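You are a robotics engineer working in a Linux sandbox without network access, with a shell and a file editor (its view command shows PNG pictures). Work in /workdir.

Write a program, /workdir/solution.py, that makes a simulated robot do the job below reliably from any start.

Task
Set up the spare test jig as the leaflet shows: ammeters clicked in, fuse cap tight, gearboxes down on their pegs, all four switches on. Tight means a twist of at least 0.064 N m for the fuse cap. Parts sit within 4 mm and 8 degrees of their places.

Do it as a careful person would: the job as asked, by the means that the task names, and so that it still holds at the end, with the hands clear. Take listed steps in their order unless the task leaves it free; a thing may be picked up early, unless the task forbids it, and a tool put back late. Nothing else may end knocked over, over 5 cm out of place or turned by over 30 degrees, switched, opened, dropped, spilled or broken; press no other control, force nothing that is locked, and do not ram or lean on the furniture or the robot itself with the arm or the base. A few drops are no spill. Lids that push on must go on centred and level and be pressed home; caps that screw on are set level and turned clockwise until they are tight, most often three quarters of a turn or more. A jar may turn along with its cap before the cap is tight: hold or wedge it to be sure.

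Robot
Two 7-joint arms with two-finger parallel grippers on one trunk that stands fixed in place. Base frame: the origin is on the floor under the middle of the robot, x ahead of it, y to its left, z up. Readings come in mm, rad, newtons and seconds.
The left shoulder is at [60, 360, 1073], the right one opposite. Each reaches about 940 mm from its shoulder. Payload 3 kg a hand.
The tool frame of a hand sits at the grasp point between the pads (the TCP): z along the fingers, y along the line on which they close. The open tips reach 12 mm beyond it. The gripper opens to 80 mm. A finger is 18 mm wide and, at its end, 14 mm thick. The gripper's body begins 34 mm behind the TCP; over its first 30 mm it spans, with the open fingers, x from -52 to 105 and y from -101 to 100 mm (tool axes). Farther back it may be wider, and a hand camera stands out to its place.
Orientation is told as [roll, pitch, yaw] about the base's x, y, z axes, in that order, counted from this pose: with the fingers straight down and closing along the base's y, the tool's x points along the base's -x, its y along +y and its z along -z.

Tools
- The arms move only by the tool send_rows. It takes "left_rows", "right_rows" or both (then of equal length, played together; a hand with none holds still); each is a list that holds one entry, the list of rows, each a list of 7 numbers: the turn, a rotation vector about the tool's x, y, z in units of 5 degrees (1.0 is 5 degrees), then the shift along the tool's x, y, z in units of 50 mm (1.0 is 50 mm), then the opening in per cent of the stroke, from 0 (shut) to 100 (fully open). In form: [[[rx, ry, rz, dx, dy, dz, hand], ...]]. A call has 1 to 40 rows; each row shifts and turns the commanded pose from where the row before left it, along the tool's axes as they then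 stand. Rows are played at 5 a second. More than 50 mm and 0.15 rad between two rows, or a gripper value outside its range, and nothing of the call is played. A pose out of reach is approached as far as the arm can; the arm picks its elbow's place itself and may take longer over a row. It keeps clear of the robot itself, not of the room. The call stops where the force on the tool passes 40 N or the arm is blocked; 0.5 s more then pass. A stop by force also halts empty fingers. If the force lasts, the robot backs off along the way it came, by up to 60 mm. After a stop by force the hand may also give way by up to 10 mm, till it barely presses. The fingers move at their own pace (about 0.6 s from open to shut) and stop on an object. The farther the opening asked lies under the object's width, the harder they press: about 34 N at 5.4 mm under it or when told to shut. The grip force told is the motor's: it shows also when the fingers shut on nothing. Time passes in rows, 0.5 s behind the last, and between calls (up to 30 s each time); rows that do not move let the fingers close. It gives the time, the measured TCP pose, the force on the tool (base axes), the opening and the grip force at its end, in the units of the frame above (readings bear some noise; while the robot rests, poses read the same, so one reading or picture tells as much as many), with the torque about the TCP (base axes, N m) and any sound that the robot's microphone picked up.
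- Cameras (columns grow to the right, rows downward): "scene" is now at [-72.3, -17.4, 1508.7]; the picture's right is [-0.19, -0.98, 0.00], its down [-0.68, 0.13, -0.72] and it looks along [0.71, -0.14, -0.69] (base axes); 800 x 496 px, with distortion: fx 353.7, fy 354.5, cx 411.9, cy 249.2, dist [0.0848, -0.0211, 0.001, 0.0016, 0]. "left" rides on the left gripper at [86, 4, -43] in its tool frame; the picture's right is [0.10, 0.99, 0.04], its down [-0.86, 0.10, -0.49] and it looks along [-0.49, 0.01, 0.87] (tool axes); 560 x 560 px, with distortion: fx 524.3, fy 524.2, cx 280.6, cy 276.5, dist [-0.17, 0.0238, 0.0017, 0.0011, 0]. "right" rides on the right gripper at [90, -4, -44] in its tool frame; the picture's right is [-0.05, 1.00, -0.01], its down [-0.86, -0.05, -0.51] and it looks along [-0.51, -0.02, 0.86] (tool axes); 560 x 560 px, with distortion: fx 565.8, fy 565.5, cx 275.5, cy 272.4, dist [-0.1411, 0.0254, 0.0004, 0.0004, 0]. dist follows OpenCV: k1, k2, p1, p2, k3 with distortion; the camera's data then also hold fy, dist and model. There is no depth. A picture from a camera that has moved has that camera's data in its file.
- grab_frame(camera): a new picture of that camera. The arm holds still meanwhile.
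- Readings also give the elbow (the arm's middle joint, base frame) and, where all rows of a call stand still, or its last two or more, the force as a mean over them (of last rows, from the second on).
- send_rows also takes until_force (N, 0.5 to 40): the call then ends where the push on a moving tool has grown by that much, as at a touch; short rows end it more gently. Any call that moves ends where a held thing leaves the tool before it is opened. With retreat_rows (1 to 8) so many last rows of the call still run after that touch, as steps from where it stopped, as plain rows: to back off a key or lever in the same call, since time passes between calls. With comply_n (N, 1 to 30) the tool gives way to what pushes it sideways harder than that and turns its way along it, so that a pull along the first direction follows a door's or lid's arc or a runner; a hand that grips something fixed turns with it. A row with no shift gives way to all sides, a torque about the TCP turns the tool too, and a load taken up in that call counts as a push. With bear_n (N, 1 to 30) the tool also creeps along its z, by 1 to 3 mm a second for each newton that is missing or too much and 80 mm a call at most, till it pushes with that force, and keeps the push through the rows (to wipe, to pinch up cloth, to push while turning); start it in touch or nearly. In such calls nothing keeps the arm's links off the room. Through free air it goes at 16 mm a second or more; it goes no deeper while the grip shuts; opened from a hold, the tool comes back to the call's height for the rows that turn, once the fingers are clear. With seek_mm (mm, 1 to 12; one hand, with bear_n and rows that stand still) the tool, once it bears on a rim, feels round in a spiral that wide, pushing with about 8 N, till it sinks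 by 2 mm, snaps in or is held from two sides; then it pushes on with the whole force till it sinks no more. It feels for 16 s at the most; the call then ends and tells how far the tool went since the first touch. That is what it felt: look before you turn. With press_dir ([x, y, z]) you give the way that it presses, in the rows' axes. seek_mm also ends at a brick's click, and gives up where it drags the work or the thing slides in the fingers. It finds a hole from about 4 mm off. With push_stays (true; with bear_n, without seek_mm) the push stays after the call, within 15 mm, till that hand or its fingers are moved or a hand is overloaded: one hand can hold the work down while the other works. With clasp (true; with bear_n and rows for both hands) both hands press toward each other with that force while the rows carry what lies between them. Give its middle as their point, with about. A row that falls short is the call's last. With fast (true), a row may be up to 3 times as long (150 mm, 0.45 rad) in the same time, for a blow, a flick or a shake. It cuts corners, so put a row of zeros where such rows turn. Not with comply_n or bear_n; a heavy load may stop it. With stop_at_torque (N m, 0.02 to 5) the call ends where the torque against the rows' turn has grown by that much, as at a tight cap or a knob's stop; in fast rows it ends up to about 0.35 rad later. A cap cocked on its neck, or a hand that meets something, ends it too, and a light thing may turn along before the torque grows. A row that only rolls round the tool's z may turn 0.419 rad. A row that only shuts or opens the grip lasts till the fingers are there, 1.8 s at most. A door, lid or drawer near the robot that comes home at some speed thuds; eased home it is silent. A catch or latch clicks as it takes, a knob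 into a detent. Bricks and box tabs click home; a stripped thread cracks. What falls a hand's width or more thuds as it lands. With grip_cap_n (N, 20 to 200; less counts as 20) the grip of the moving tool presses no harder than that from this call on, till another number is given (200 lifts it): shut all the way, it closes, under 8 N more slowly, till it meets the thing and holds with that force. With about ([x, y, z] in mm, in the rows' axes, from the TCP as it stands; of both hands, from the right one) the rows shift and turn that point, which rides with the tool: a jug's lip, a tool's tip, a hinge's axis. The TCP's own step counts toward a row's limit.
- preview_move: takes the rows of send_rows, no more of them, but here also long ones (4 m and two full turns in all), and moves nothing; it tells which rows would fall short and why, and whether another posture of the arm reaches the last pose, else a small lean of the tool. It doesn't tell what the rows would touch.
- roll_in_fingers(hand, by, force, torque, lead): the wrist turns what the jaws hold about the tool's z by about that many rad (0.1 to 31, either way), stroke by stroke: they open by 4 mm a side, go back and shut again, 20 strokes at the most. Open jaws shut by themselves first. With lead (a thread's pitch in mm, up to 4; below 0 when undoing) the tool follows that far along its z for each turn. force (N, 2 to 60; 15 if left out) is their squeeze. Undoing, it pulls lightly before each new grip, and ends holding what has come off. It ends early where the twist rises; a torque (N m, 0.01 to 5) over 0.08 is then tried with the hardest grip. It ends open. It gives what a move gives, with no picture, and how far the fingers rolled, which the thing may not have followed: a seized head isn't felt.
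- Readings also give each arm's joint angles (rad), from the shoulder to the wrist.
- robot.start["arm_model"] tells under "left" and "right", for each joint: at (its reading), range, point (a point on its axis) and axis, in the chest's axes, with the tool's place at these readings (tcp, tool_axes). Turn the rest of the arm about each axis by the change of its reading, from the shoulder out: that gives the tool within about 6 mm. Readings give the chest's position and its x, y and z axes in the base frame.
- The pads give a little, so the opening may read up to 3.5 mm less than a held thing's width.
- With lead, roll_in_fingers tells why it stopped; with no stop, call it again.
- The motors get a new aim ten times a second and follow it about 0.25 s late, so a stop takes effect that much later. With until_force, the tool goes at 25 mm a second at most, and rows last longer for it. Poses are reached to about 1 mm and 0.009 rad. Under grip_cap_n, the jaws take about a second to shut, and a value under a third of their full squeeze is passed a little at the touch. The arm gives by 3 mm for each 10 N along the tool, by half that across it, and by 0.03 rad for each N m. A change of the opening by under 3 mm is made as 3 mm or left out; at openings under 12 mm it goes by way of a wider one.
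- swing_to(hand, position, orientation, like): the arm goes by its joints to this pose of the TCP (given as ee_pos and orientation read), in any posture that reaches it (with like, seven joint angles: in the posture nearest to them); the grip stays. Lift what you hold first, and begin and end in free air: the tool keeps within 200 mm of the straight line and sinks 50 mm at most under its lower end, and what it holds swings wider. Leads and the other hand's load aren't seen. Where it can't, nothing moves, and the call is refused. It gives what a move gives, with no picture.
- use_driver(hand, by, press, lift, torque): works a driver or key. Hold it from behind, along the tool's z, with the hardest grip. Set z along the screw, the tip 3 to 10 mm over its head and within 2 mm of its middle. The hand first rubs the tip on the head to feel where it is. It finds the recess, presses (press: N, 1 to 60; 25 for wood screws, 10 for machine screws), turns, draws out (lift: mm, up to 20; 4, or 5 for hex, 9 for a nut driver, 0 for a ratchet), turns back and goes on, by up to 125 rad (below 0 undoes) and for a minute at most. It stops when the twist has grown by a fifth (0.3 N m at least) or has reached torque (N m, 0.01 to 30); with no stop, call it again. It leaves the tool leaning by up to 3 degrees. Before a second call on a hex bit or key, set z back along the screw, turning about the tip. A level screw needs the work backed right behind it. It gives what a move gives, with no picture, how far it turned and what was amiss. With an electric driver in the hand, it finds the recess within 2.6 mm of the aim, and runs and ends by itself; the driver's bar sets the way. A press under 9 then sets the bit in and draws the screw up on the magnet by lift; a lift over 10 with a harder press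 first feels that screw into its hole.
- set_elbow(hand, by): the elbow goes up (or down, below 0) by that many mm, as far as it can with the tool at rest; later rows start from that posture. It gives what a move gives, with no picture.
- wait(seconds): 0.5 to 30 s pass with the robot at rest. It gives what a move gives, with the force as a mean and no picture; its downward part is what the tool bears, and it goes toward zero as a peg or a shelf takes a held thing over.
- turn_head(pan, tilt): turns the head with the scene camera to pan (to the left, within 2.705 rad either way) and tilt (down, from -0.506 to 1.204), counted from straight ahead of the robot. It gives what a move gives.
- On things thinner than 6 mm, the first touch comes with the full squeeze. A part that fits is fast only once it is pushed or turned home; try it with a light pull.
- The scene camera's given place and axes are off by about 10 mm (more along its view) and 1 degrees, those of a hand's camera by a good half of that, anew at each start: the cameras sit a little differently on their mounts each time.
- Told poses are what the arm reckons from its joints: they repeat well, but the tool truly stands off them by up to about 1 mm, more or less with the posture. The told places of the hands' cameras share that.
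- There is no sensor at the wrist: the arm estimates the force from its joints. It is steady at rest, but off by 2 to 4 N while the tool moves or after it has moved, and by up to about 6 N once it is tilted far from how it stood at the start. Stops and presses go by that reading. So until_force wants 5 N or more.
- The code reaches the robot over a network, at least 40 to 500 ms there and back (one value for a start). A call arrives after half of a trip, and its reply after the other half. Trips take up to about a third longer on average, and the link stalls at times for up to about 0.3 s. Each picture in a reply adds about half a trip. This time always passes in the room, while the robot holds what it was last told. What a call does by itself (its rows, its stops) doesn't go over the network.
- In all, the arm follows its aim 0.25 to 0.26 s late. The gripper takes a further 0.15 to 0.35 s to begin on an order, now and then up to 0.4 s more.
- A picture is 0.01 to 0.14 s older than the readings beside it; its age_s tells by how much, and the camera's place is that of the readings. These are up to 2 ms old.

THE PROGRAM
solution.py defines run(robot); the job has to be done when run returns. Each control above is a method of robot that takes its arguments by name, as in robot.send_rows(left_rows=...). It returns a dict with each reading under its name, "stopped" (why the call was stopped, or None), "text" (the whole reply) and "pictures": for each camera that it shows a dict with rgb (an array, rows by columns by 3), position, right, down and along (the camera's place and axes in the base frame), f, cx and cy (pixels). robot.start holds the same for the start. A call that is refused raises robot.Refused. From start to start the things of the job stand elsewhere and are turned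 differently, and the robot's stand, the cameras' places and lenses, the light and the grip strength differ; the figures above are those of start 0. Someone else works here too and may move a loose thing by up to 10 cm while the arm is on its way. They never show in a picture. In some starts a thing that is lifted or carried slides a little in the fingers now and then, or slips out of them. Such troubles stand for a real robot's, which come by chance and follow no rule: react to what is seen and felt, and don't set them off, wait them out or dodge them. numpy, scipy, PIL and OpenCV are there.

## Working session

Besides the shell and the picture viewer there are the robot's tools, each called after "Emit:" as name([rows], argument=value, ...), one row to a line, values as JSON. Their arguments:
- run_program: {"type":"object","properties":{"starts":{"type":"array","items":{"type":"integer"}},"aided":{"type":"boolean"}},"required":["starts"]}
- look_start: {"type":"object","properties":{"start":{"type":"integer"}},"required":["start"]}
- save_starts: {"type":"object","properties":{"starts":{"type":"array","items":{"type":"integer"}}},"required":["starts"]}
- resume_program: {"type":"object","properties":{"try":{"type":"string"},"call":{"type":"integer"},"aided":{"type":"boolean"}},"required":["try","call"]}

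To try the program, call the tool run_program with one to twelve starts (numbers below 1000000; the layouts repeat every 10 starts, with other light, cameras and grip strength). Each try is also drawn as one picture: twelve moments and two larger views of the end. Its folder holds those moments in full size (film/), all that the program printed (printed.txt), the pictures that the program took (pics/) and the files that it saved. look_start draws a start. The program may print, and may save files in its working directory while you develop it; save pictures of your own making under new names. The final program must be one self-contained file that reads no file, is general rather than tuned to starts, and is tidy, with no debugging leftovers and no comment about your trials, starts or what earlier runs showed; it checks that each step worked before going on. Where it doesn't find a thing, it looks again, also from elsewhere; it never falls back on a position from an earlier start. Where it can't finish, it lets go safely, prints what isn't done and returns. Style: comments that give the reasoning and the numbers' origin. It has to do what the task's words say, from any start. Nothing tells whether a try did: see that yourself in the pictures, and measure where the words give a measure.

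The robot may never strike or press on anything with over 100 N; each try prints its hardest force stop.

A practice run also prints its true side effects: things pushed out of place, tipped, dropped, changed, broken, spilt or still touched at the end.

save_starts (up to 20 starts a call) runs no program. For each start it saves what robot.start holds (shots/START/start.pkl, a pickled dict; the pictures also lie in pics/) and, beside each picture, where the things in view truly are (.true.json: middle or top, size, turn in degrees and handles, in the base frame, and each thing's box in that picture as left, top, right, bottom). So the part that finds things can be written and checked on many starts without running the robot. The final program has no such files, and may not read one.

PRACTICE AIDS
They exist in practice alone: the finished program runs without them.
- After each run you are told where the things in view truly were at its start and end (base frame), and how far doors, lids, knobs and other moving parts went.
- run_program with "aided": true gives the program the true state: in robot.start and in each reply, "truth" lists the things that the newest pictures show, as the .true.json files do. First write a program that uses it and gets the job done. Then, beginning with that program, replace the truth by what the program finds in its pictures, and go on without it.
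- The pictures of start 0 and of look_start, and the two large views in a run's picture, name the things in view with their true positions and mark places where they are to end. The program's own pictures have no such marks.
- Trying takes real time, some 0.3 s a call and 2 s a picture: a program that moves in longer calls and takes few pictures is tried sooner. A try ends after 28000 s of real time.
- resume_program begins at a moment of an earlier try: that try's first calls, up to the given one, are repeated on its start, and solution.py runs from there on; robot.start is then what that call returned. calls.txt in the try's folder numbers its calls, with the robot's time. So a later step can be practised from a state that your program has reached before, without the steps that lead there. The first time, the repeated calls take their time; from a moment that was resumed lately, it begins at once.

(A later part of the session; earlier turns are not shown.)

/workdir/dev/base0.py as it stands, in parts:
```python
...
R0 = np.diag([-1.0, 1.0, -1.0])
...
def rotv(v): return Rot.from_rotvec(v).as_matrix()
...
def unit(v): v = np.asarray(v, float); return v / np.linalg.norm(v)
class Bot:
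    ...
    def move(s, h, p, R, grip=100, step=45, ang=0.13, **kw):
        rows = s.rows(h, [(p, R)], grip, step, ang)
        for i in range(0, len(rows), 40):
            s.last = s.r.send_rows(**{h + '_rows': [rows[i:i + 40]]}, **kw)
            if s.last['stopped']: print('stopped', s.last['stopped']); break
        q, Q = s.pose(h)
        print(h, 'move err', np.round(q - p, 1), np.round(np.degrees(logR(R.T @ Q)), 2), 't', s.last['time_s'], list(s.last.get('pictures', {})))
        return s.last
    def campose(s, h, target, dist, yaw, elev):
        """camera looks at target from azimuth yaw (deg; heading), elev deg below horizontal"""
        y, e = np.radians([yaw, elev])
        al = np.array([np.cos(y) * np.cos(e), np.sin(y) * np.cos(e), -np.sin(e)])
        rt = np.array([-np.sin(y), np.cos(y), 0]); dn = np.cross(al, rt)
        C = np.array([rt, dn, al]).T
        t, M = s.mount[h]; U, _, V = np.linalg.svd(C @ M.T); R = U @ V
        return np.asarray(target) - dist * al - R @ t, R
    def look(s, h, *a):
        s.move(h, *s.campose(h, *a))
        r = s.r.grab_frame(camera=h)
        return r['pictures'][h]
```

```bash
cd /workdir && ls runs/002_start0 runs/002_start0/pics | head -70; head -c 600 runs/002_start0/calls.txt; cat > dev/mont.py <<'E'
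import sys,glob
from PIL import Image, ImageDraw
def mont(files,out,cols=3,size=560,rot=True):
    rows=(len(files)+cols-1)//cols
    im=Image.new('RGB',(cols*size,rows*size))
    for i,f in enumerate(files):
        a=Image.open(f).convert('RGB')
        if rot and a.size[0]==a.size[1]: a=a.rotate(180)
        a=a.resize((size,int(size*a.size[1]/a.size[0])),Image.LANCZOS)
        ImageDraw.Draw(a).text((3,3),f.split('/')[-1],fill=(255,0,255))
        im.paste(a,((i%cols)*size,(i//cols)*size))
    im.save(out)
if __name__=='__main__':
    mont(sys.argv[3:],'/workdir/pics/m.png',int(sys.argv[1]),int(sys.argv[2]))
E
python3 dev/mont.py 2 760 $(ls runs/002_start0/pics/*right.png | sed -n 3,6p)
```

```text
runs/002_start0:
calls.txt
film
film.png
pics
printed.txt
solution.py

runs/002_start0/pics:
000_left.json
000_left.png
000_right.json
000_right.png
000_scene.json
000_scene.png
002_right.json
002_right.png
005_right.json
005_right.png
007_right.json
007_right.png
009_right.json
009_right.png
012_right.json
012_right.png
014_right.json
014_right.png
017_right.json
017_right.png
019_right.json
019_right.png
021_right.json
021_right.png
024_right.json
024_right.png
026_right.json
026_right.png
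029_left.json
029_left.png
031_left.json
031_left.png
034_left.json
034_left.png
036_left.json
036_left.png
038_left.json
038_left.png
040_scene.json
040_scene.png
1 2.9 s send_rows
2 3.2 s grab_frame
3 5.3 s send_rows
4 5.5 s grab_frame
5 7.5 s send_rows
6 7.8 s grab_frame
7 9.2 s send_rows
8 9.5 s grab_frame
9 11.4 s send_rows
10 11.7 s grab_frame
11 15.0 s send_rows
12 15.2 s grab_frame
13 17.8 s send_rows
14 18.0 s grab_frame
15 20.3 s send_rows
16 20.6 s grab_frame
17 22.4 s send_rows
18 22.7 s grab_frame
19 24.7 s send_rows
20 25.0 s grab_frame
21 28.9 s send_rows
22 29.1 s grab_frame
23 31.4 s send_rows
24 31.7 s grab_frame
25 33.6 s send_rows
26 33.9 s grab_frame
27 37.4 s send_rows
28 37.6 s grab_frame
29 39.8 s send_rows
30 40.1 s grab_frame
31
```

View /workdir/pics/m.png

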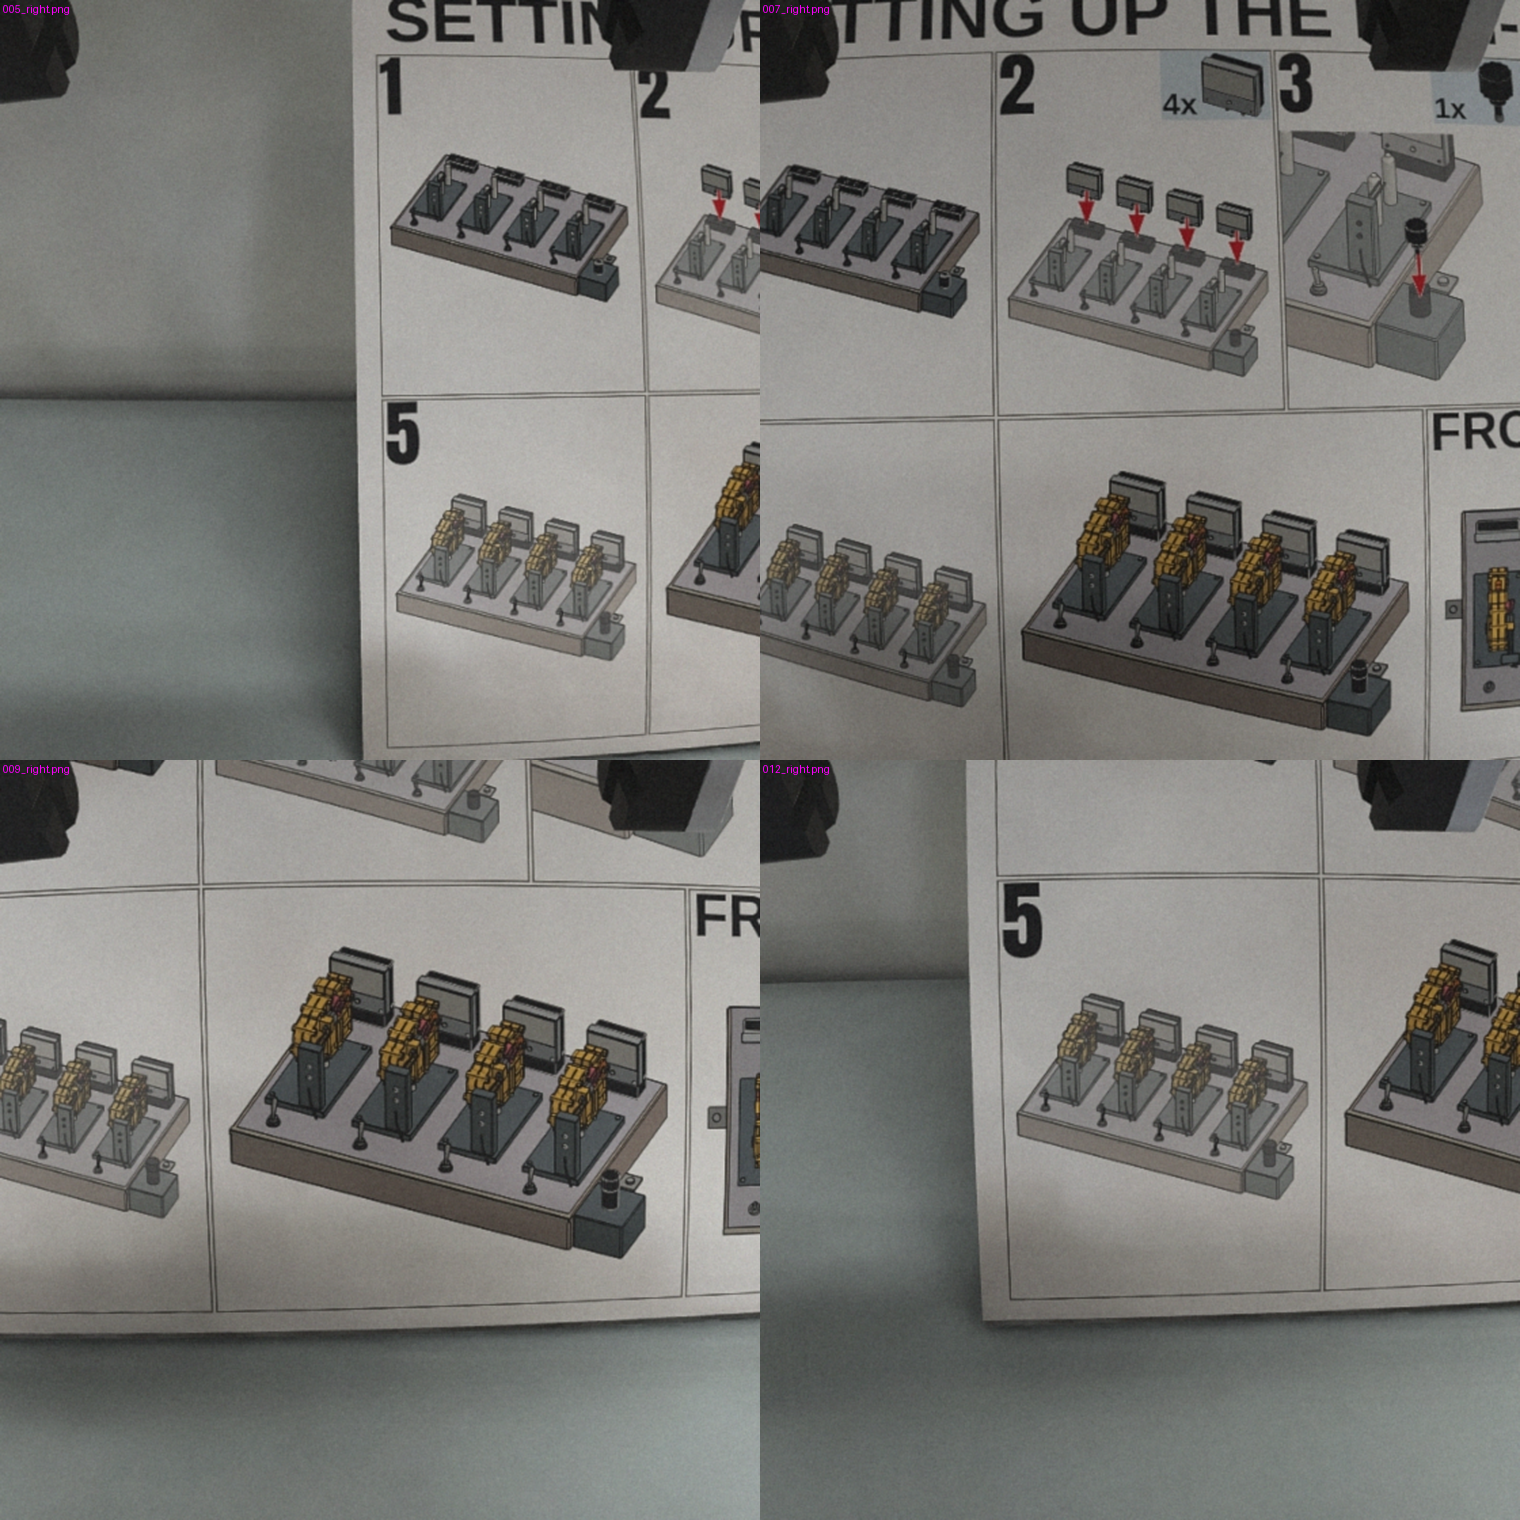

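```bash
cd /workdir && python3 dev/mont.py 3 560 $(ls runs/002_start0/pics/*right.png | sed -n 7,12p) && cp pics/m.png pics/m1.png &&  python3 dev/mont.py 3 560 $(ls runs/002_start0/pics/*left.png | sed -n 2,6p) runs/002_start0/pics/002_right.png
```

```text
(no output)
```

View /workdir/pics/m1.png

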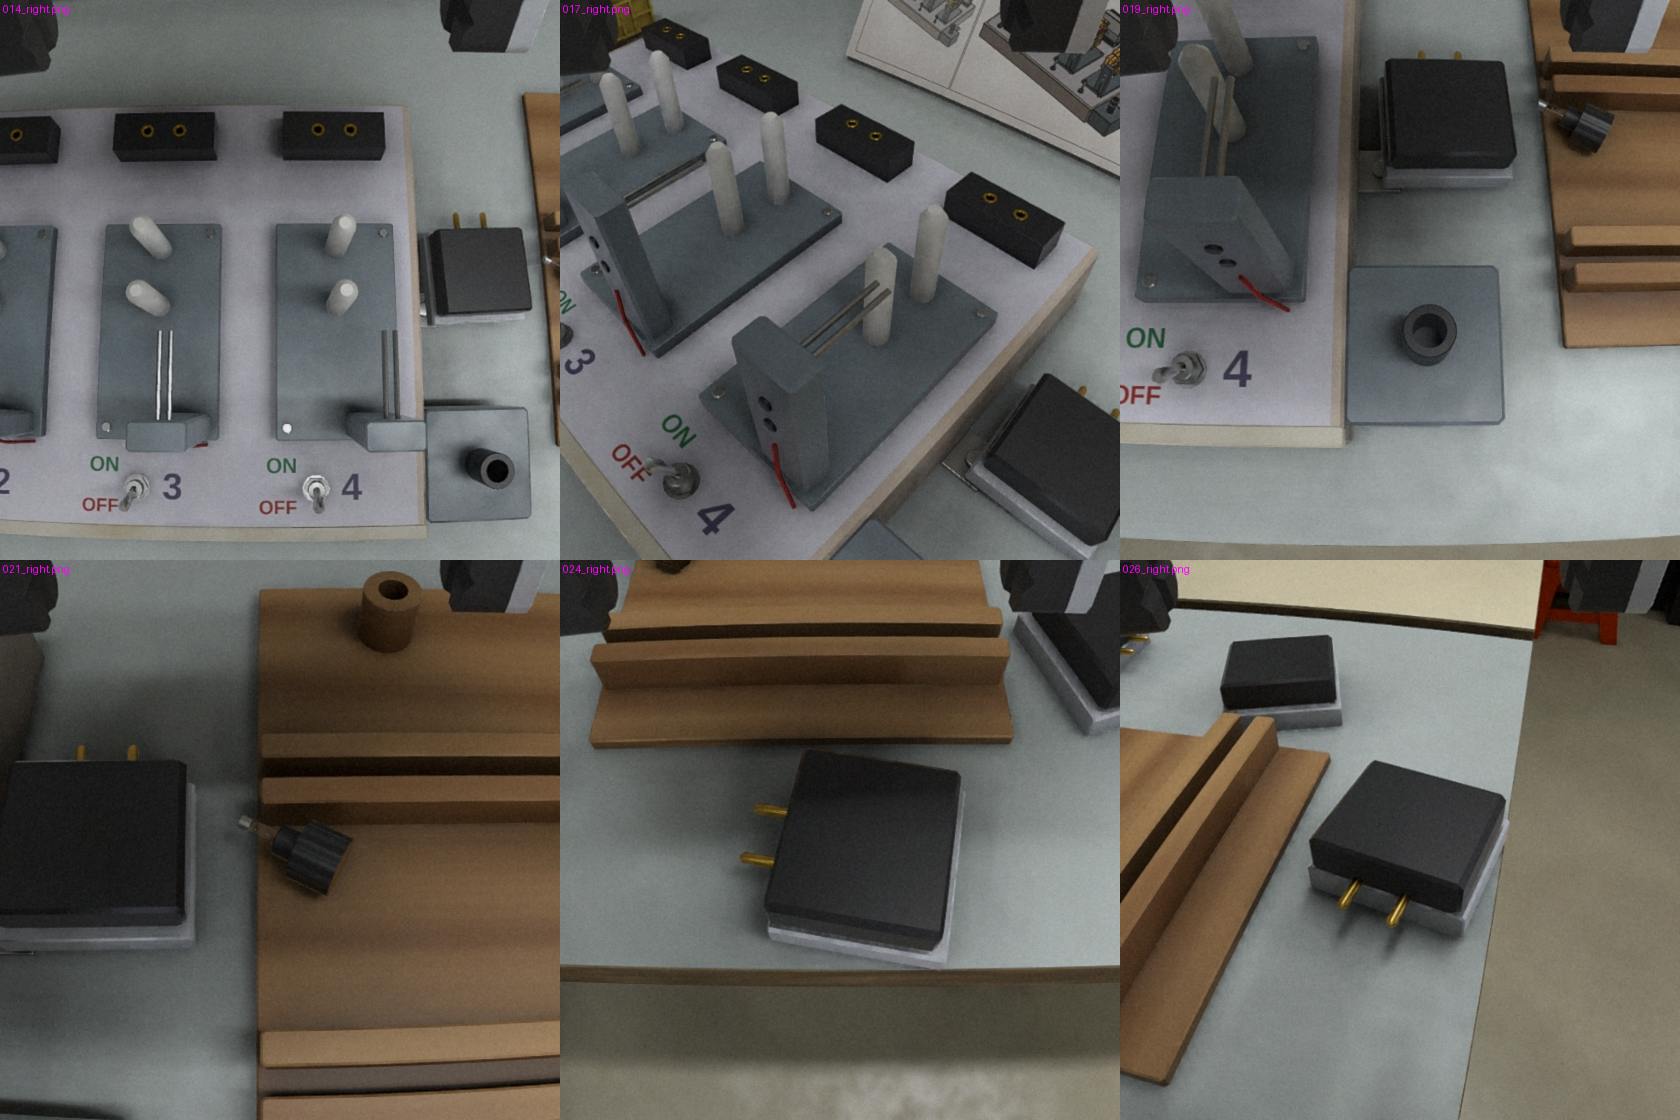

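View /workdir/pics/m.png

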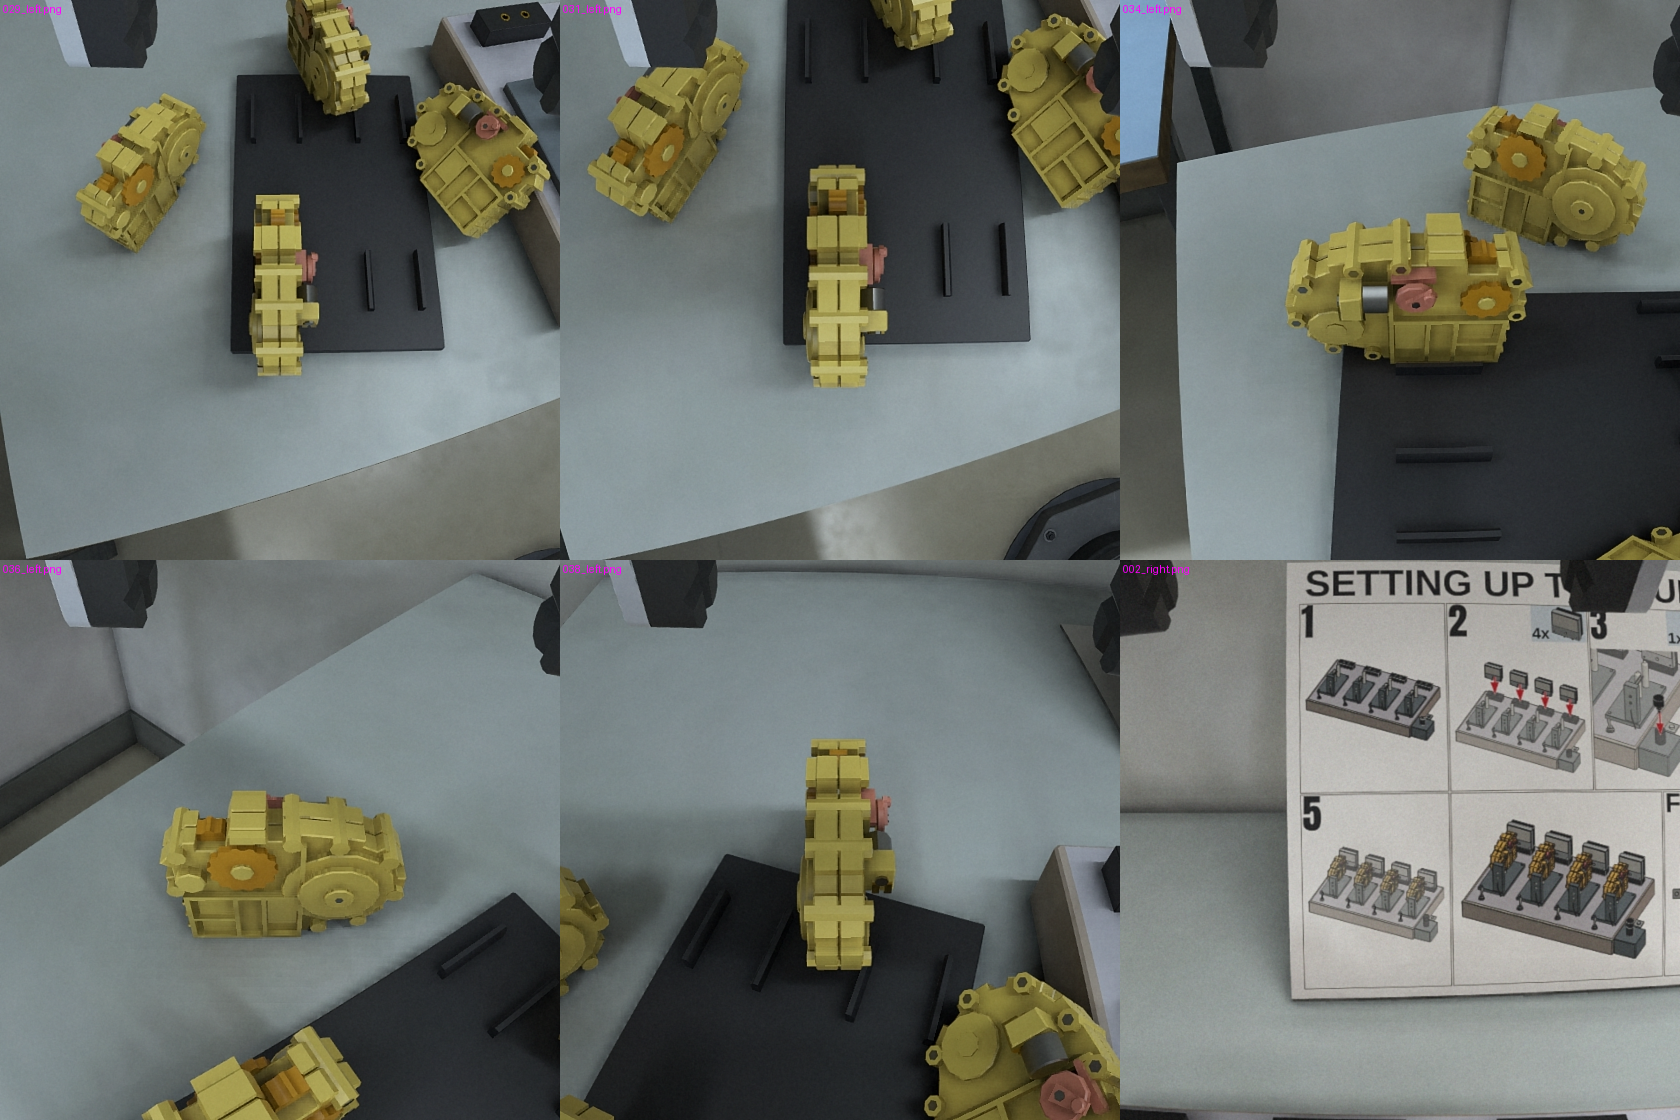

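View /workdir/runs/002_start0/film.png

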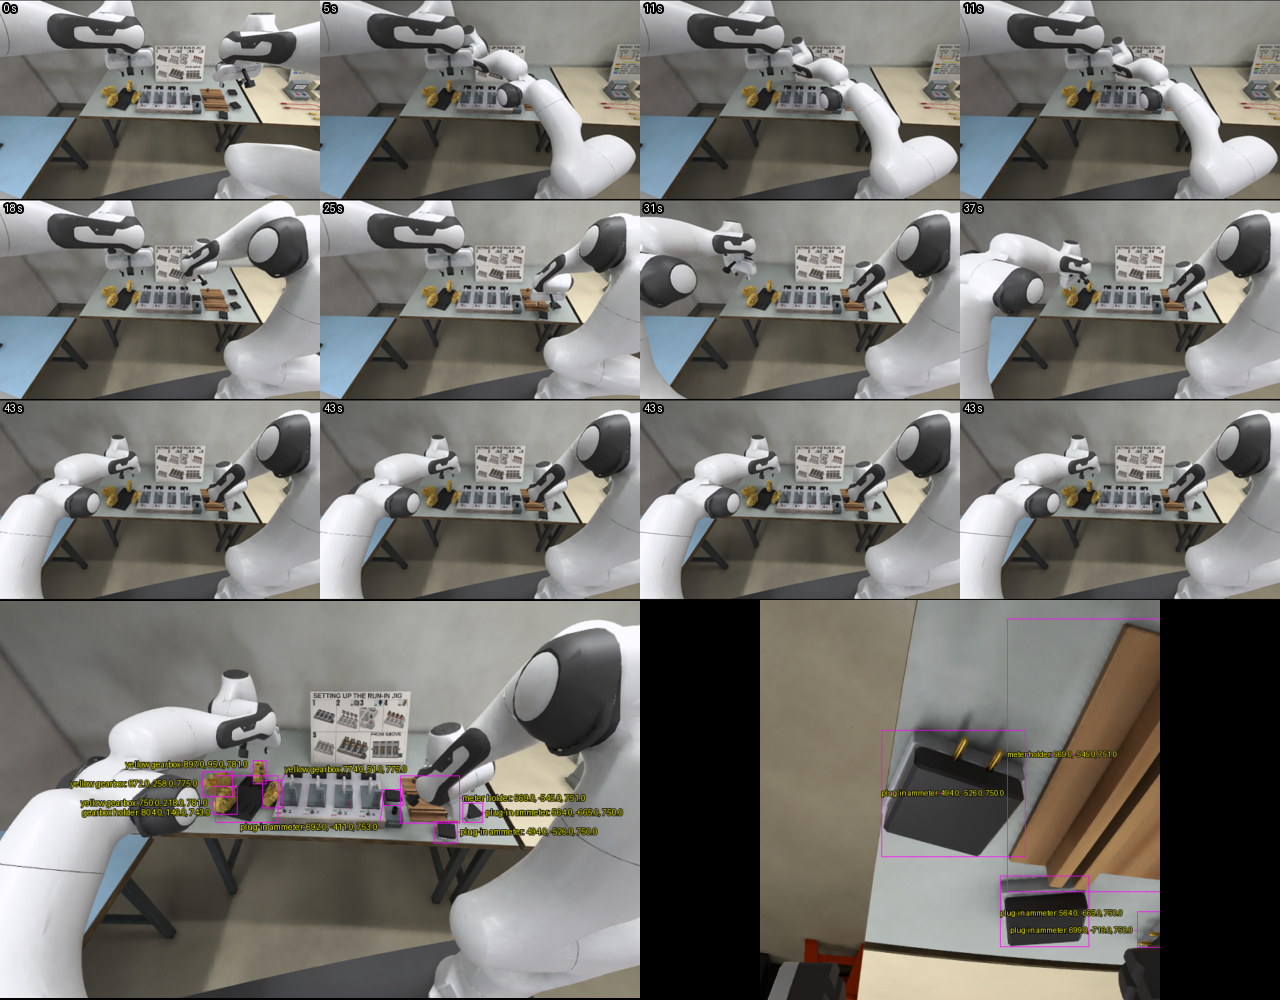

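```bash
cd /workdir && ls -la runs/002_start0/film; python3 - <<'E'
import json,glob
names={}
for f in glob.glob('shots/*/pics/*.true.json'):
    for t in json.load(open(f))['things']:
        names.setdefault(t['name'],set()).update(t.keys())
print(names)
import pickle,numpy as np
from scipy.spatial.transform import Rotation as Rot
for s in range(20):
    d=pickle.load(open(f'shots/{s}/start.pkl','rb'))
    o=''
    for h in('left','right'):
        R=Rot.from_euler('xyz',d[h+'_orientation']).as_matrix()@np.diag([-1,1,-1]);p=np.array(d[h+'_ee_pos']);c=d['pictures'][h]
        o+=f"{np.round(p)} {np.round(d[h+'_orientation'],1)} cam {np.round(R.T@(c['position']-p))} {np.round(R.T@c['along'],2)} {np.round(R.T@c['right'],2)[0]} f{c['f']} {c['rgb'].shape[0]}| "
    c=d['pictures']['scene']
    print(s,o,np.round(c['position']),c['f'],d['chest position'][2])
E
```

```text
total 2856
drwxr-xr-x 2 agent agent   4096 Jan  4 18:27 .
drwxr-xr-x 4 agent agent   4096 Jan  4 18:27 ..
-rw-r--r-- 1 agent agent 257317 Jan  1  1970 00_0s.png
-rw-r--r-- 1 agent agent 236293 Jan  1  1970 01_5s.png
-rw-r--r-- 1 agent agent 237417 Jan  1  1970 02_11s.png
-rw-r--r-- 1 agent agent 237417 Jan  1  1970 03_11s.png
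-rw-r--r-- 1 agent agent 245479 Jan  1  1970 04_18s.png
-rw-r--r-- 1 agent agent 242733 Jan  1  1970 05_25s.png
-rw-r--r-- 1 agent agent 243206 Jan  1  1970 06_31s.png
-rw-r--r-- 1 agent agent 239642 Jan  1  1970 07_37s.png
-rw-r--r-- 1 agent agent 236680 Jan  1  1970 08_43s.png
-rw-r--r-- 1 agent agent 236680 Jan  1  1970 09_43s.png
-rw-r--r-- 1 agent agent 245668 Jan  1  1970 10_43s.png
-rw-r--r-- 1 agent agent 245468 Jan  1  1970 11_43s.png
{'yellow gearbox': {'centre', 'name', 'size', 'yaw', 'foot_top_z', 'tilt', 'box'}, 'plug-in ammeter': {'centre', 'name', 'size', 'yaw', 'foot_top_z', 'tilt', 'box'}, 'fuse cap': {'centre', 'name', 'size', 'yaw', 'foot_top_z', 'tilt', 'box'}, 'spare jig second switch': {'centre', 'name', 'handles', 'now', 'pivot', 'axis', 'shut_open', 'moves', 'box'}, 'spare jig first switch': {'centre', 'name', 'handles', 'now', 'pivot', 'axis', 'shut_open', 'moves', 'box'}, 'spare jig third switch': {'centre', 'name', 'handles', 'now', 'pivot', 'axis', 'shut_open', 'moves', 'box'}, 'meter holder': {'centre', 'name', 'size', 'yaw', 'foot_top_z', 'tilt', 'box'}, 'gearbox holder': {'centre', 'name', 'size', 'yaw', 'foot_top_z', 'tilt', 'box'}, 'spare jig fourth switch': {'centre', 'name', 'handles', 'now', 'pivot', 'axis', 'shut_open', 'moves', 'box'}}
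0 [ 521.   27. 1140.] [-0. -0.  0.] cam [ 86.   5. -44.] [-0.5   0.02  0.87] 0.1 f524.3 560| [ 413. -428. 1095.] [-0.  0. -0.] cam [ 91.  -5. -44.] [-0.51 -0.01  0.86] -0.05 f565.8 560|  [ -72.  -17. 1509.] 353.7 1072.9
1 [ 619.  225. 1061.] [0. 0. 0.] cam [ 85.  -4. -45.] [-0.62 -0.06  0.78] -0.04 f496.5 560| [ 480. -247. 1072.] [ 0.  0. -0.] cam [ 91.  -3. -47.] [-0.59  0.05  0.81] 0.11 f551.6 560|  [ -72.    4. 1506.] 327.9 1072.9
2 [ 308.  699. 1038.] [ 0.  0. -0.] cam [ 91.   5. -46.] [-0.55 -0.03  0.83] -0.1 f552.2 560| [ 508. -160. 1050.] [0. 0. 0.] cam [ 92.   1. -44.] [-0.55  0.02  0.84] 0.05 f513.3 560|  [ -73.   11. 1506.] 308.0 1072.8
3 [ 561.  208. 1057.] [0. 0. 0.] cam [ 87.  -3. -45.] [-0.59  0.03  0.81] 0.08 f541.4 560| [ 638. -278. 1096.] [0. 0. 0.] cam [ 90.   3. -42.] [-0.61  0.03  0.79] -0.04 f523.7 560|  [ -72.   -2. 1506.] 340.9 1073.0
4 [ 656.  220. 1066.] [0. 0. 0.] cam [ 88.  -2. -46.] [-0.55  0.    0.83] -0.0 f512.4 560| [ 612. -255. 1096.] [0. 0. 0.] cam [ 94.  -0. -45.] [-0.54 -0.01  0.84] -0.07 f538.5 560|  [ -74.    0. 1504.] 354.0 1073.1
5 [ 626.   26. 1102.] [0. 0. 0.] cam [ 82.  -1. -42.] [-0.53  0.03  0.85] 0.0 f507.0 560| [ 395. -424. 1063.] [ 0. -0.  0.] cam [ 86.  -3. -42.] [-0.57 -0.01  0.82] 0.05 f492.7 560|  [ -71.  -15. 1510.] 386.6 1072.9
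6 [ 512.  227. 1043.] [0. 0. 0.] cam [ 89.  -5. -43.] [-0.6   0.03  0.8 ] 0.0 f601.6 560| [ 600. -322. 1069.] [0. 0. 0.] cam [ 92.   2. -41.] [-0.51 -0.06  0.86] -0.08 f548.8 560|  [ -69.    2. 1512.] 374.4 1073.0
7 [ 621.  113. 1125.] [ 0.  0. -0.] cam [ 85.  -1. -46.] [-0.57 -0.05  0.82] -0.09 f555.8 560| [ 558. -323. 1103.] [0. 0. 0.] cam [ 86.  -4. -42.] [-0.52  0.03  0.85] 0.1 f554.3 560|  [ -72.  -12. 1508.] 400.2 1073.0
8 [ 526.  220. 1106.] [0. 0. 0.] cam [ 90.  -3. -48.] [-0.53  0.05  0.85] 0.06 f536.6 560| [ 633. -244. 1087.] [ 0.  0. -0.] cam [ 89.  -5. -44.] [-0.55 -0.03  0.83] -0.04 f576.0 560|  [-6.900e+01  1.000e+00  1.511e+03] 322.4 1073.0
9 [ 658.  214. 1057.] [ 0. -0. -0.] cam [ 91.   5. -44.] [-0.61  0.03  0.79] 0.07 f589.4 560| [ 596. -307. 1046.] [0. 0. 0.] cam [ 91.  -6. -45.] [-0.49  0.05  0.87] -0.03 f553.4 560|  [ -72.   -3. 1506.] 369.7 1072.8
10 [ 619.  -13. 1051.] [0. 0. 0.] cam [ 82.  -2. -43.] [-0.54  0.06  0.84] 0.03 f520.9 560| [ 517. -397. 1043.] [0. 0. 0.] cam [ 87.  -2. -40.] [-0.57  0.03  0.82] -0.02 f510.7 560|  [ -73.  -18. 1508.] 400.4 1073.0
11 [ 583.  183. 1132.] [ 0. -0.  0.] cam [ 92.   4. -43.] [-0.49 -0.02  0.87] 0.0 f507.1 560| [ 554. -259. 1099.] [0. 0. 0.] cam [ 87.  -0. -41.] [-0.59  0.07  0.81] 0.0 f572.4 560|  [ -71.   -0. 1508.] 394.4 1073.1
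12 [ 477.  365. 1136.] [0. 0. 0.] cam [ 89.   1. -42.] [-0.49 -0.01  0.87] 0.04 f576.9 560| [ 535.  -93. 1144.] [0. 0. 0.] cam [ 97.  -2. -44.] [-0.53 -0.07  0.84] 0.03 f507.4 560|  [ -71.    7. 1508.] 373.4 1073.1
13 [ 527.  236. 1068.] [-0.  0. -0.] cam [ 90.   3. -45.] [-0.56 -0.01  0.83] -0.06 f565.5 560| [ 597. -294. 1135.] [0. 0. 0.] cam [ 94.  -5. -44.] [-0.58 -0.06  0.82] -0.02 f516.6 560|  [ -69.    3. 1512.] 367.2 1073.0
14 [ 652.  234. 1108.] [0. 0. 0.] cam [ 89.   4. -43.] [-0.62 -0.01  0.78] 0.03 f558.1 560| [ 548. -277. 1067.] [0. 0. 0.] cam [ 93.  -6. -43.] [-0.55 -0.04  0.84] 0.03 f551.3 560|  [ -71.    3. 1508.] 307.9 1072.9
15 [ 455.  502. 1136.] [0. 0. 0.] cam [ 82.   6. -43.] [-0.62  0.04  0.78] -0.02 f497.7 560| [ 406. -416. 1141.] [0. 0. 0.] cam [ 84.   2. -41.] [-0.63  0.02  0.78] 0.08 f566.0 560|  [ -74.  -13. 1505.] 387.3 1073.2
16 [ 618.  265. 1079.] [0. 0. 0.] cam [ 91.   1. -43.] [-0.52 -0.06  0.85] 0.05 f549.9 560| [ 503. -188. 1131.] [0. 0. 0.] cam [ 83.   3. -41.] [-0.58 -0.02  0.81] 0.07 f548.5 560|  [ -70.    5. 1510.] 357.6 1073.1
17 [ 618.  190. 1050.] [0. 0. 0.] cam [ 93.   5. -46.] [-0.56 -0.02  0.83] -0.05 f516.1 560| [ 598. -297. 1040.] [0. 0. 0.] cam [ 86.  -4. -41.] [-0.56  0.02  0.83] 0.07 f476.9 560|  [ -70.   -7. 1510.] 304.1 1073.0
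18 [ 511.  160. 1066.] [0. 0. 0.] cam [ 84.   4. -43.] [-0.6  -0.04  0.8 ] -0.04 f521.3 560| [ 539. -222. 1077.] [-0. -0.  0.] cam [ 90.  -5. -44.] [-0.54 -0.05  0.84] 0.02 f595.4 560|  [ -70.   -2. 1510.] 306.7 1073.0
19 [ 652.  138. 1054.] [0. 0. 0.] cam [ 84.   4. -43.] [-0.61  0.01  0.79] 0.07 f497.5 560| [ 432. -280. 1135.] [0. 0. 0.] cam [ 88.  -6. -45.] [-0.61 -0.    0.79] 0.03 f567.1 560|  [-7.100e+01 -1.000e+00  1.507e+03] 413.2 1073.0
```

```bash
cd /workdir
cat > dev/kin0.py <<'E'
import pickle,numpy as np
from scipy.spatial.transform import Rotation as Rot
np.set_printoptions(precision=3,suppress=True,linewidth=150)
for s in (0,5):
  d=pickle.load(open(f'/workdir/shots/{s}/start.pkl','rb'))
  for h in ('left','right'):
    m=d['arm_model'][h]; P=np.array(m['point']);A=np.array(m['axis']);t=np.array(m['tcp']);T=np.array(m['tool_axes']).T
    for j in range(7):
        R=Rot.from_rotvec(A[j]/np.linalg.norm(A[j])*-m['at'][j]).as_matrix()
        P[j+1:]=(P[j+1:]-P[j])@R.T+P[j];A[j+1:]=A[j+1:]@R.T;t=R@(t-P[j])+P[j];T=R@T
    if s==0: print(h);print(np.c_[P,A]);print(T)
    print(t)
E
python3 dev/kin0.py
cat dev/base0.py > solution.py; cat >> solution.py <<'E'
def frame(z, x):
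    z=unit(z); x=np.asarray(x,float); x=unit(x-z*(x@z)); return np.array([x,np.cross(z,x),z]).T
def run(robot):
    b = Bot(robot)
    def J(): print('   ',b.last['left_joint angles'],b.last['left_elbow'],b.last['right_joint angles'],b.last['right_elbow'])
    # drift test
    for i in range(4):
        b.last=robot.send_rows(right_rows=[[[0,0,0,0.004,0,0,100]]]); print(b.last['right_ee_pos'],b.last['right_orientation'],b.last['right_contact_force'])
    print(list(b.last.keys()))
    for lean in (0,20,45):
        R=rotv([0,-np.radians(lean),0])@R0
        r=robot.preview_move(right_rows=[b.rows('right',[([700,-360,850],R),([1050,-360,850],R)],100,400,3)])
        print(lean,{k:v for k,v in r.items() if k not in('truth',)})
    RL=frame([0,-1,0],[0,0,1])
    b.move('left',[550,100,1000],RL);J()
    for a in [([550,130,1020],330,90,5),([550,130,1020],330,90,50),([550,150,1020],350,25,5)]:
        p,R=b.campose('right',*a)
        b.look('right',*a);J()
    b.move('left',[550,100,1000],frame([0,0,-1],[-1,0,0]));J()
    b.look('right',[520,100,1070],400,90,10);J()
    b.move('left',[550,100,1000],frame([0,0,-1],[0,-1,0]));J()
    b.look('right',[550,100,1070],400,90,10);J()
    b.look('right',[550,100,1020],260,90,10);J()
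    b.move('right',[550,-150,1000],frame([0,1,0],[-1,0,0]));J()
    b.move('left',[550,0,1000],RL);J()
    for y in (-60,-30,-10,0):
        b.move('right',[550,y,1000],frame([0,1,0],[-1,0,0]),step=15);J()
    robot.grab_frame(camera='scene')
    b.move('right',[550,-150,1000],frame([0,1,0],[-1,0,0]));J()
    b.move('left',[550,0,1000],frame([0,-1,-0.7],[0,0,-1]));J()
    b.move('right',[550,-150,1000],frame([0,1,-0.7],[0,0,-1]));J()
    for y in (-80,-50,-35,-28):
        b.move('right',[550,y,1000],frame([0,1,-0.7],[0,0,-1]),step=15);J()
    print(b.last['text'])
    robot.grab_frame(camera='scene')
E
```

```text
left
[[ 60.    360.      0.      0.      0.     -1.   ]
 [ 60.    360.      0.     -0.      1.      0.   ]
 [ 60.024 359.976 315.983   0.     -0.     -1.   ]
 [142.535 360.    316.05    0.      1.      0.   ]
 [ 60.035 359.973 700.009   0.      0.     -1.   ]
 [ 60.035 359.973 700.009  -0.      1.      0.   ]
 [-27.945 359.986 806.999   0.      0.     -1.   ]]
[[ 1. -0. -0.]
 [ 0.  1. -0.]
 [ 0.  0.  1.]]
[-27.948 359.974 907.   ]
right
[[  60.    -360.       0.       0.       0.       1.   ]
 [  60.    -360.       0.      -0.       1.       0.   ]
 [  59.985 -360.002  315.974   -0.      -0.       1.   ]
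 [ 142.44  -359.964  316.015   -0.       1.       0.   ]
 [  59.94  -359.984  700.047   -0.      -0.       1.   ]
 [  59.94  -359.984  700.047    0.       1.       0.   ]
 [ -28.008 -359.975  806.972   -0.       0.       1.   ]]
[[ 1.  0. -0.]
 [-0.  1.  0.]
 [ 0. -0.  1.]]
[ -28.009 -360.025  906.972]
[-27.988 360.054 906.93 ]
[ -27.896 -359.965  906.974]
```

Emit:
run_program(starts=[0], aided=true)

```text
start 0: the program ran to its end; ended at 64 s after 37 calls; force stops 0; side effects: none; picture: runs/003_start0/film.png
truly, at the start (base frame, mm): yellow gearbox middle [750.0, 218.0, 781.0], turned -119.0 degrees; yellow gearbox middle [774.0, 51.0, 775.0], turned 77.0 degrees; yellow gearbox middle [897.0, 95.0, 781.0], turned -100.0 degrees; yellow gearbox middle [872.0, 258.0, 775.0], turned 30.0 degrees; plug-in ammeter middle [699.0, -716.0, 750.0], turned 81.0 degrees; plug-in ammeter middle [564.0, -665.0, 750.0], turned -173.0 degrees; plug-in ammeter middle [692.0, -411.0, 753.0], turned -100.0 degrees; plug-in ammeter middle [494.0, -526.0, 750.0], turned -23.0 degrees; fuse cap middle [675.0, -472.0, 752.0], turned 13.0 degrees; spare jig first switch middle [652.0, 11.0, 799.0], turned to -0.0 degrees (shut 0.0, open 32.0); spare jig fourth switch middle [585.0, -278.0, 799.0], turned to -0.0 degrees (shut 0.0, open 32.0); spare jig second switch middle [630.0, -85.0, 799.0], turned to -0.0 degrees (shut 0.0, open 32.0); spare jig third switch middle [608.0, -182.0, 799.0], turned to -0.0 degrees (shut 0.0, open 32.0); meter holder middle [669.0, -545.0, 751.0], turned -102.0 degrees
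truly, at the end (base frame, mm): yellow gearbox middle [750.0, 218.0, 781.0], turned -119.0 degrees; yellow gearbox middle [774.0, 51.0, 775.0], turned 77.0 degrees; yellow gearbox middle [897.0, 95.0, 781.0], turned -100.0 degrees; yellow gearbox middle [872.0, 258.0, 775.0], turned 30.0 degrees; plug-in ammeter middle [699.0, -716.0, 750.0], turned 81.0 degrees; plug-in ammeter middle [564.0, -665.0, 750.0], turned -173.0 degrees; plug-in ammeter middle [692.0, -411.0, 753.0], turned -100.0 degrees; plug-in ammeter middle [494.0, -526.0, 750.0], turned -23.0 degrees; fuse cap middle [675.0, -472.0, 752.0], turned 13.0 degrees; spare jig second switch middle [630.0, -85.0, 799.0], turned to -0.0 degrees (shut 0.0, open 32.0); spare jig first switch middle [652.0, 11.0, 799.0], turned to -0.0 degrees (shut 0.0, open 32.0); spare jig third switch middle [608.0, -182.0, 799.0], turned to -0.0 degrees (shut 0.0, open 32.0); gearbox holder middle [804.0, 146.0, 743.0], turned -119.0 degrees
truly, parts that move: spare jig first switch turns from 0 (shut) to 32 (open) degrees: -0 at the start, -0 to -0 on the way, -0 at the end; spare jig fourth switch turns from 0 (shut) to 32 (open) degrees: -0 at the start, -0 to -0 on the way, -0 at the end; spare jig second switch turns from 0 (shut) to 32 (open) degrees: -0 at the start, -0 to -0 on the way, -0 at the end; spare jig third switch turns from 0 (shut) to 32 (open) degrees: -0 at the start, -0 to -0 on the way, -0 at the end
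 []
    [0.304, 0.337, 0.031, 2.203, 1.845, 1.375, 0.576] [233.1, 303.0, 1344.1] [2.213, -1.497, -1.662, 2.297, 0.503, 0.236, -0.52] [314.9, -563.7, 1089.1]
right move err [-0.5  0.1  0.8] [ 0.22 -0.29 -0.29] t 47.0 []
    [0.304, 0.339, 0.031, 2.203, 1.845, 1.375, 0.576] [234.1, 302.9, 1343.9] [1.815, -1.361, -1.7, 2.405, 0.449, 0.555, -0.469] [215.1, -641.9, 1128.0]
left move err [-0.7  1.4  0.4] [-3.730e+00  1.000e-02  1.023e+01] t 54.9 []
    [-0.532, 1.07, 1.354, 1.66, 2.845, -0.571, 1.937] [346.9, 435.8, 1208.9] [1.817, -1.361, -1.7, 2.403, 0.447, 0.559, -0.469] [215.1, -641.9, 1128.0]
right move err [ 0.  -0.4  0.3] [-0.1   0.12 -0.27] t 58.2 []
    [-0.532, 1.072, 1.354, 1.66, 2.843, -0.571, 1.937] [346.9, 435.8, 1208.9] [1.834, -1.1, -1.614, 2.414, -0.29, 0.525, -1.246] [212.9, -612.1, 1214.1]
right move err [-0.4  0.4 -0.7] [-0.06  0.12  0.32] t 60.0 []
    [-0.531, 1.07, 1.354, 1.66, 2.843, -0.569, 1.937] [347.1, 434.9, 1209.1] [2.035, -1.051, -1.658, 2.377, -0.274, 0.389, -1.166] [258.1, -572.1, 1224.0]
right move err [0.3 0.1 0.1] [ 0.15 -0.51  0.22] t 61.1 []
    [-0.531, 1.07, 1.354, 1.66, 2.843, -0.569, 1.937] [347.1, 434.9, 1209.1] [2.122, -1.042, -1.679, 2.347, -0.269, 0.34, -1.141] [275.0, -553.0, 1225.1]
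right move err [-0.2 -0.6  0.3] [-0.17  0.12 -0.4 ] t 62.1 []
    [-0.531, 1.07, 1.354, 1.66, 2.843, -0.569, 1.937] [347.1, 434.9, 1209.1] [2.168, -1.026, -1.689, 2.33, -0.269, 0.328, -1.129] [282.0, -541.9, 1228.0]
right move err [ 0.4 -0.4  0.7] [0.13 0.   0.29] t 63.1 []
    [-0.531, 1.07, 1.354, 1.66, 2.843, -0.569, 1.937] [347.1, 434.9, 1209.1] [2.19, -1.021, -1.696, 2.323, -0.262, 0.314, -1.114] [286.2, -536.0, 1229.1]
time_s: 63.1
left_ee_pos: [548.9, 0.4, 1000.4]
left_orientation: [0.311, -0.932, -1.874]
left_contact_force: [1.7, 2.3, -1.0]
left_moment: [-0.41, 0.03, -0.35]
left_gripper_width: 80.1
left_gripper_force: 0.1
left_joint angles: [-0.531, 1.07, 1.354, 1.66, 2.843, -0.569, 1.937]
left_elbow: [347.1, 434.9, 1209.1]
right_ee_pos: [550.4, -28.4, 1000.7]
right_orientation: [0.005, -0.96, 1.562]
right_contact_force: [1.0, 1.7, -0.1]
right_moment: [0.0, 0.0, -0.01]
right_gripper_width: 80.1
right_gripper_force: 0.0
right_joint angles: [2.19, -1.021, -1.696, 2.323, -0.262, 0.314, -1.114]
right_elbow: [286.2, -536.0, 1229.1]
right joints allow a turn about the tool's z of: [4.014, -3.142]
chest position: [-0.1, -0.2, 1072.9]
chest axes: [[1.0, 0.0, 0.0], [0.0, 1.0, 0.0001], [0.0, -0.0001, 1.0]]
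head pan, tilt: [-0.188, 0.761]
```

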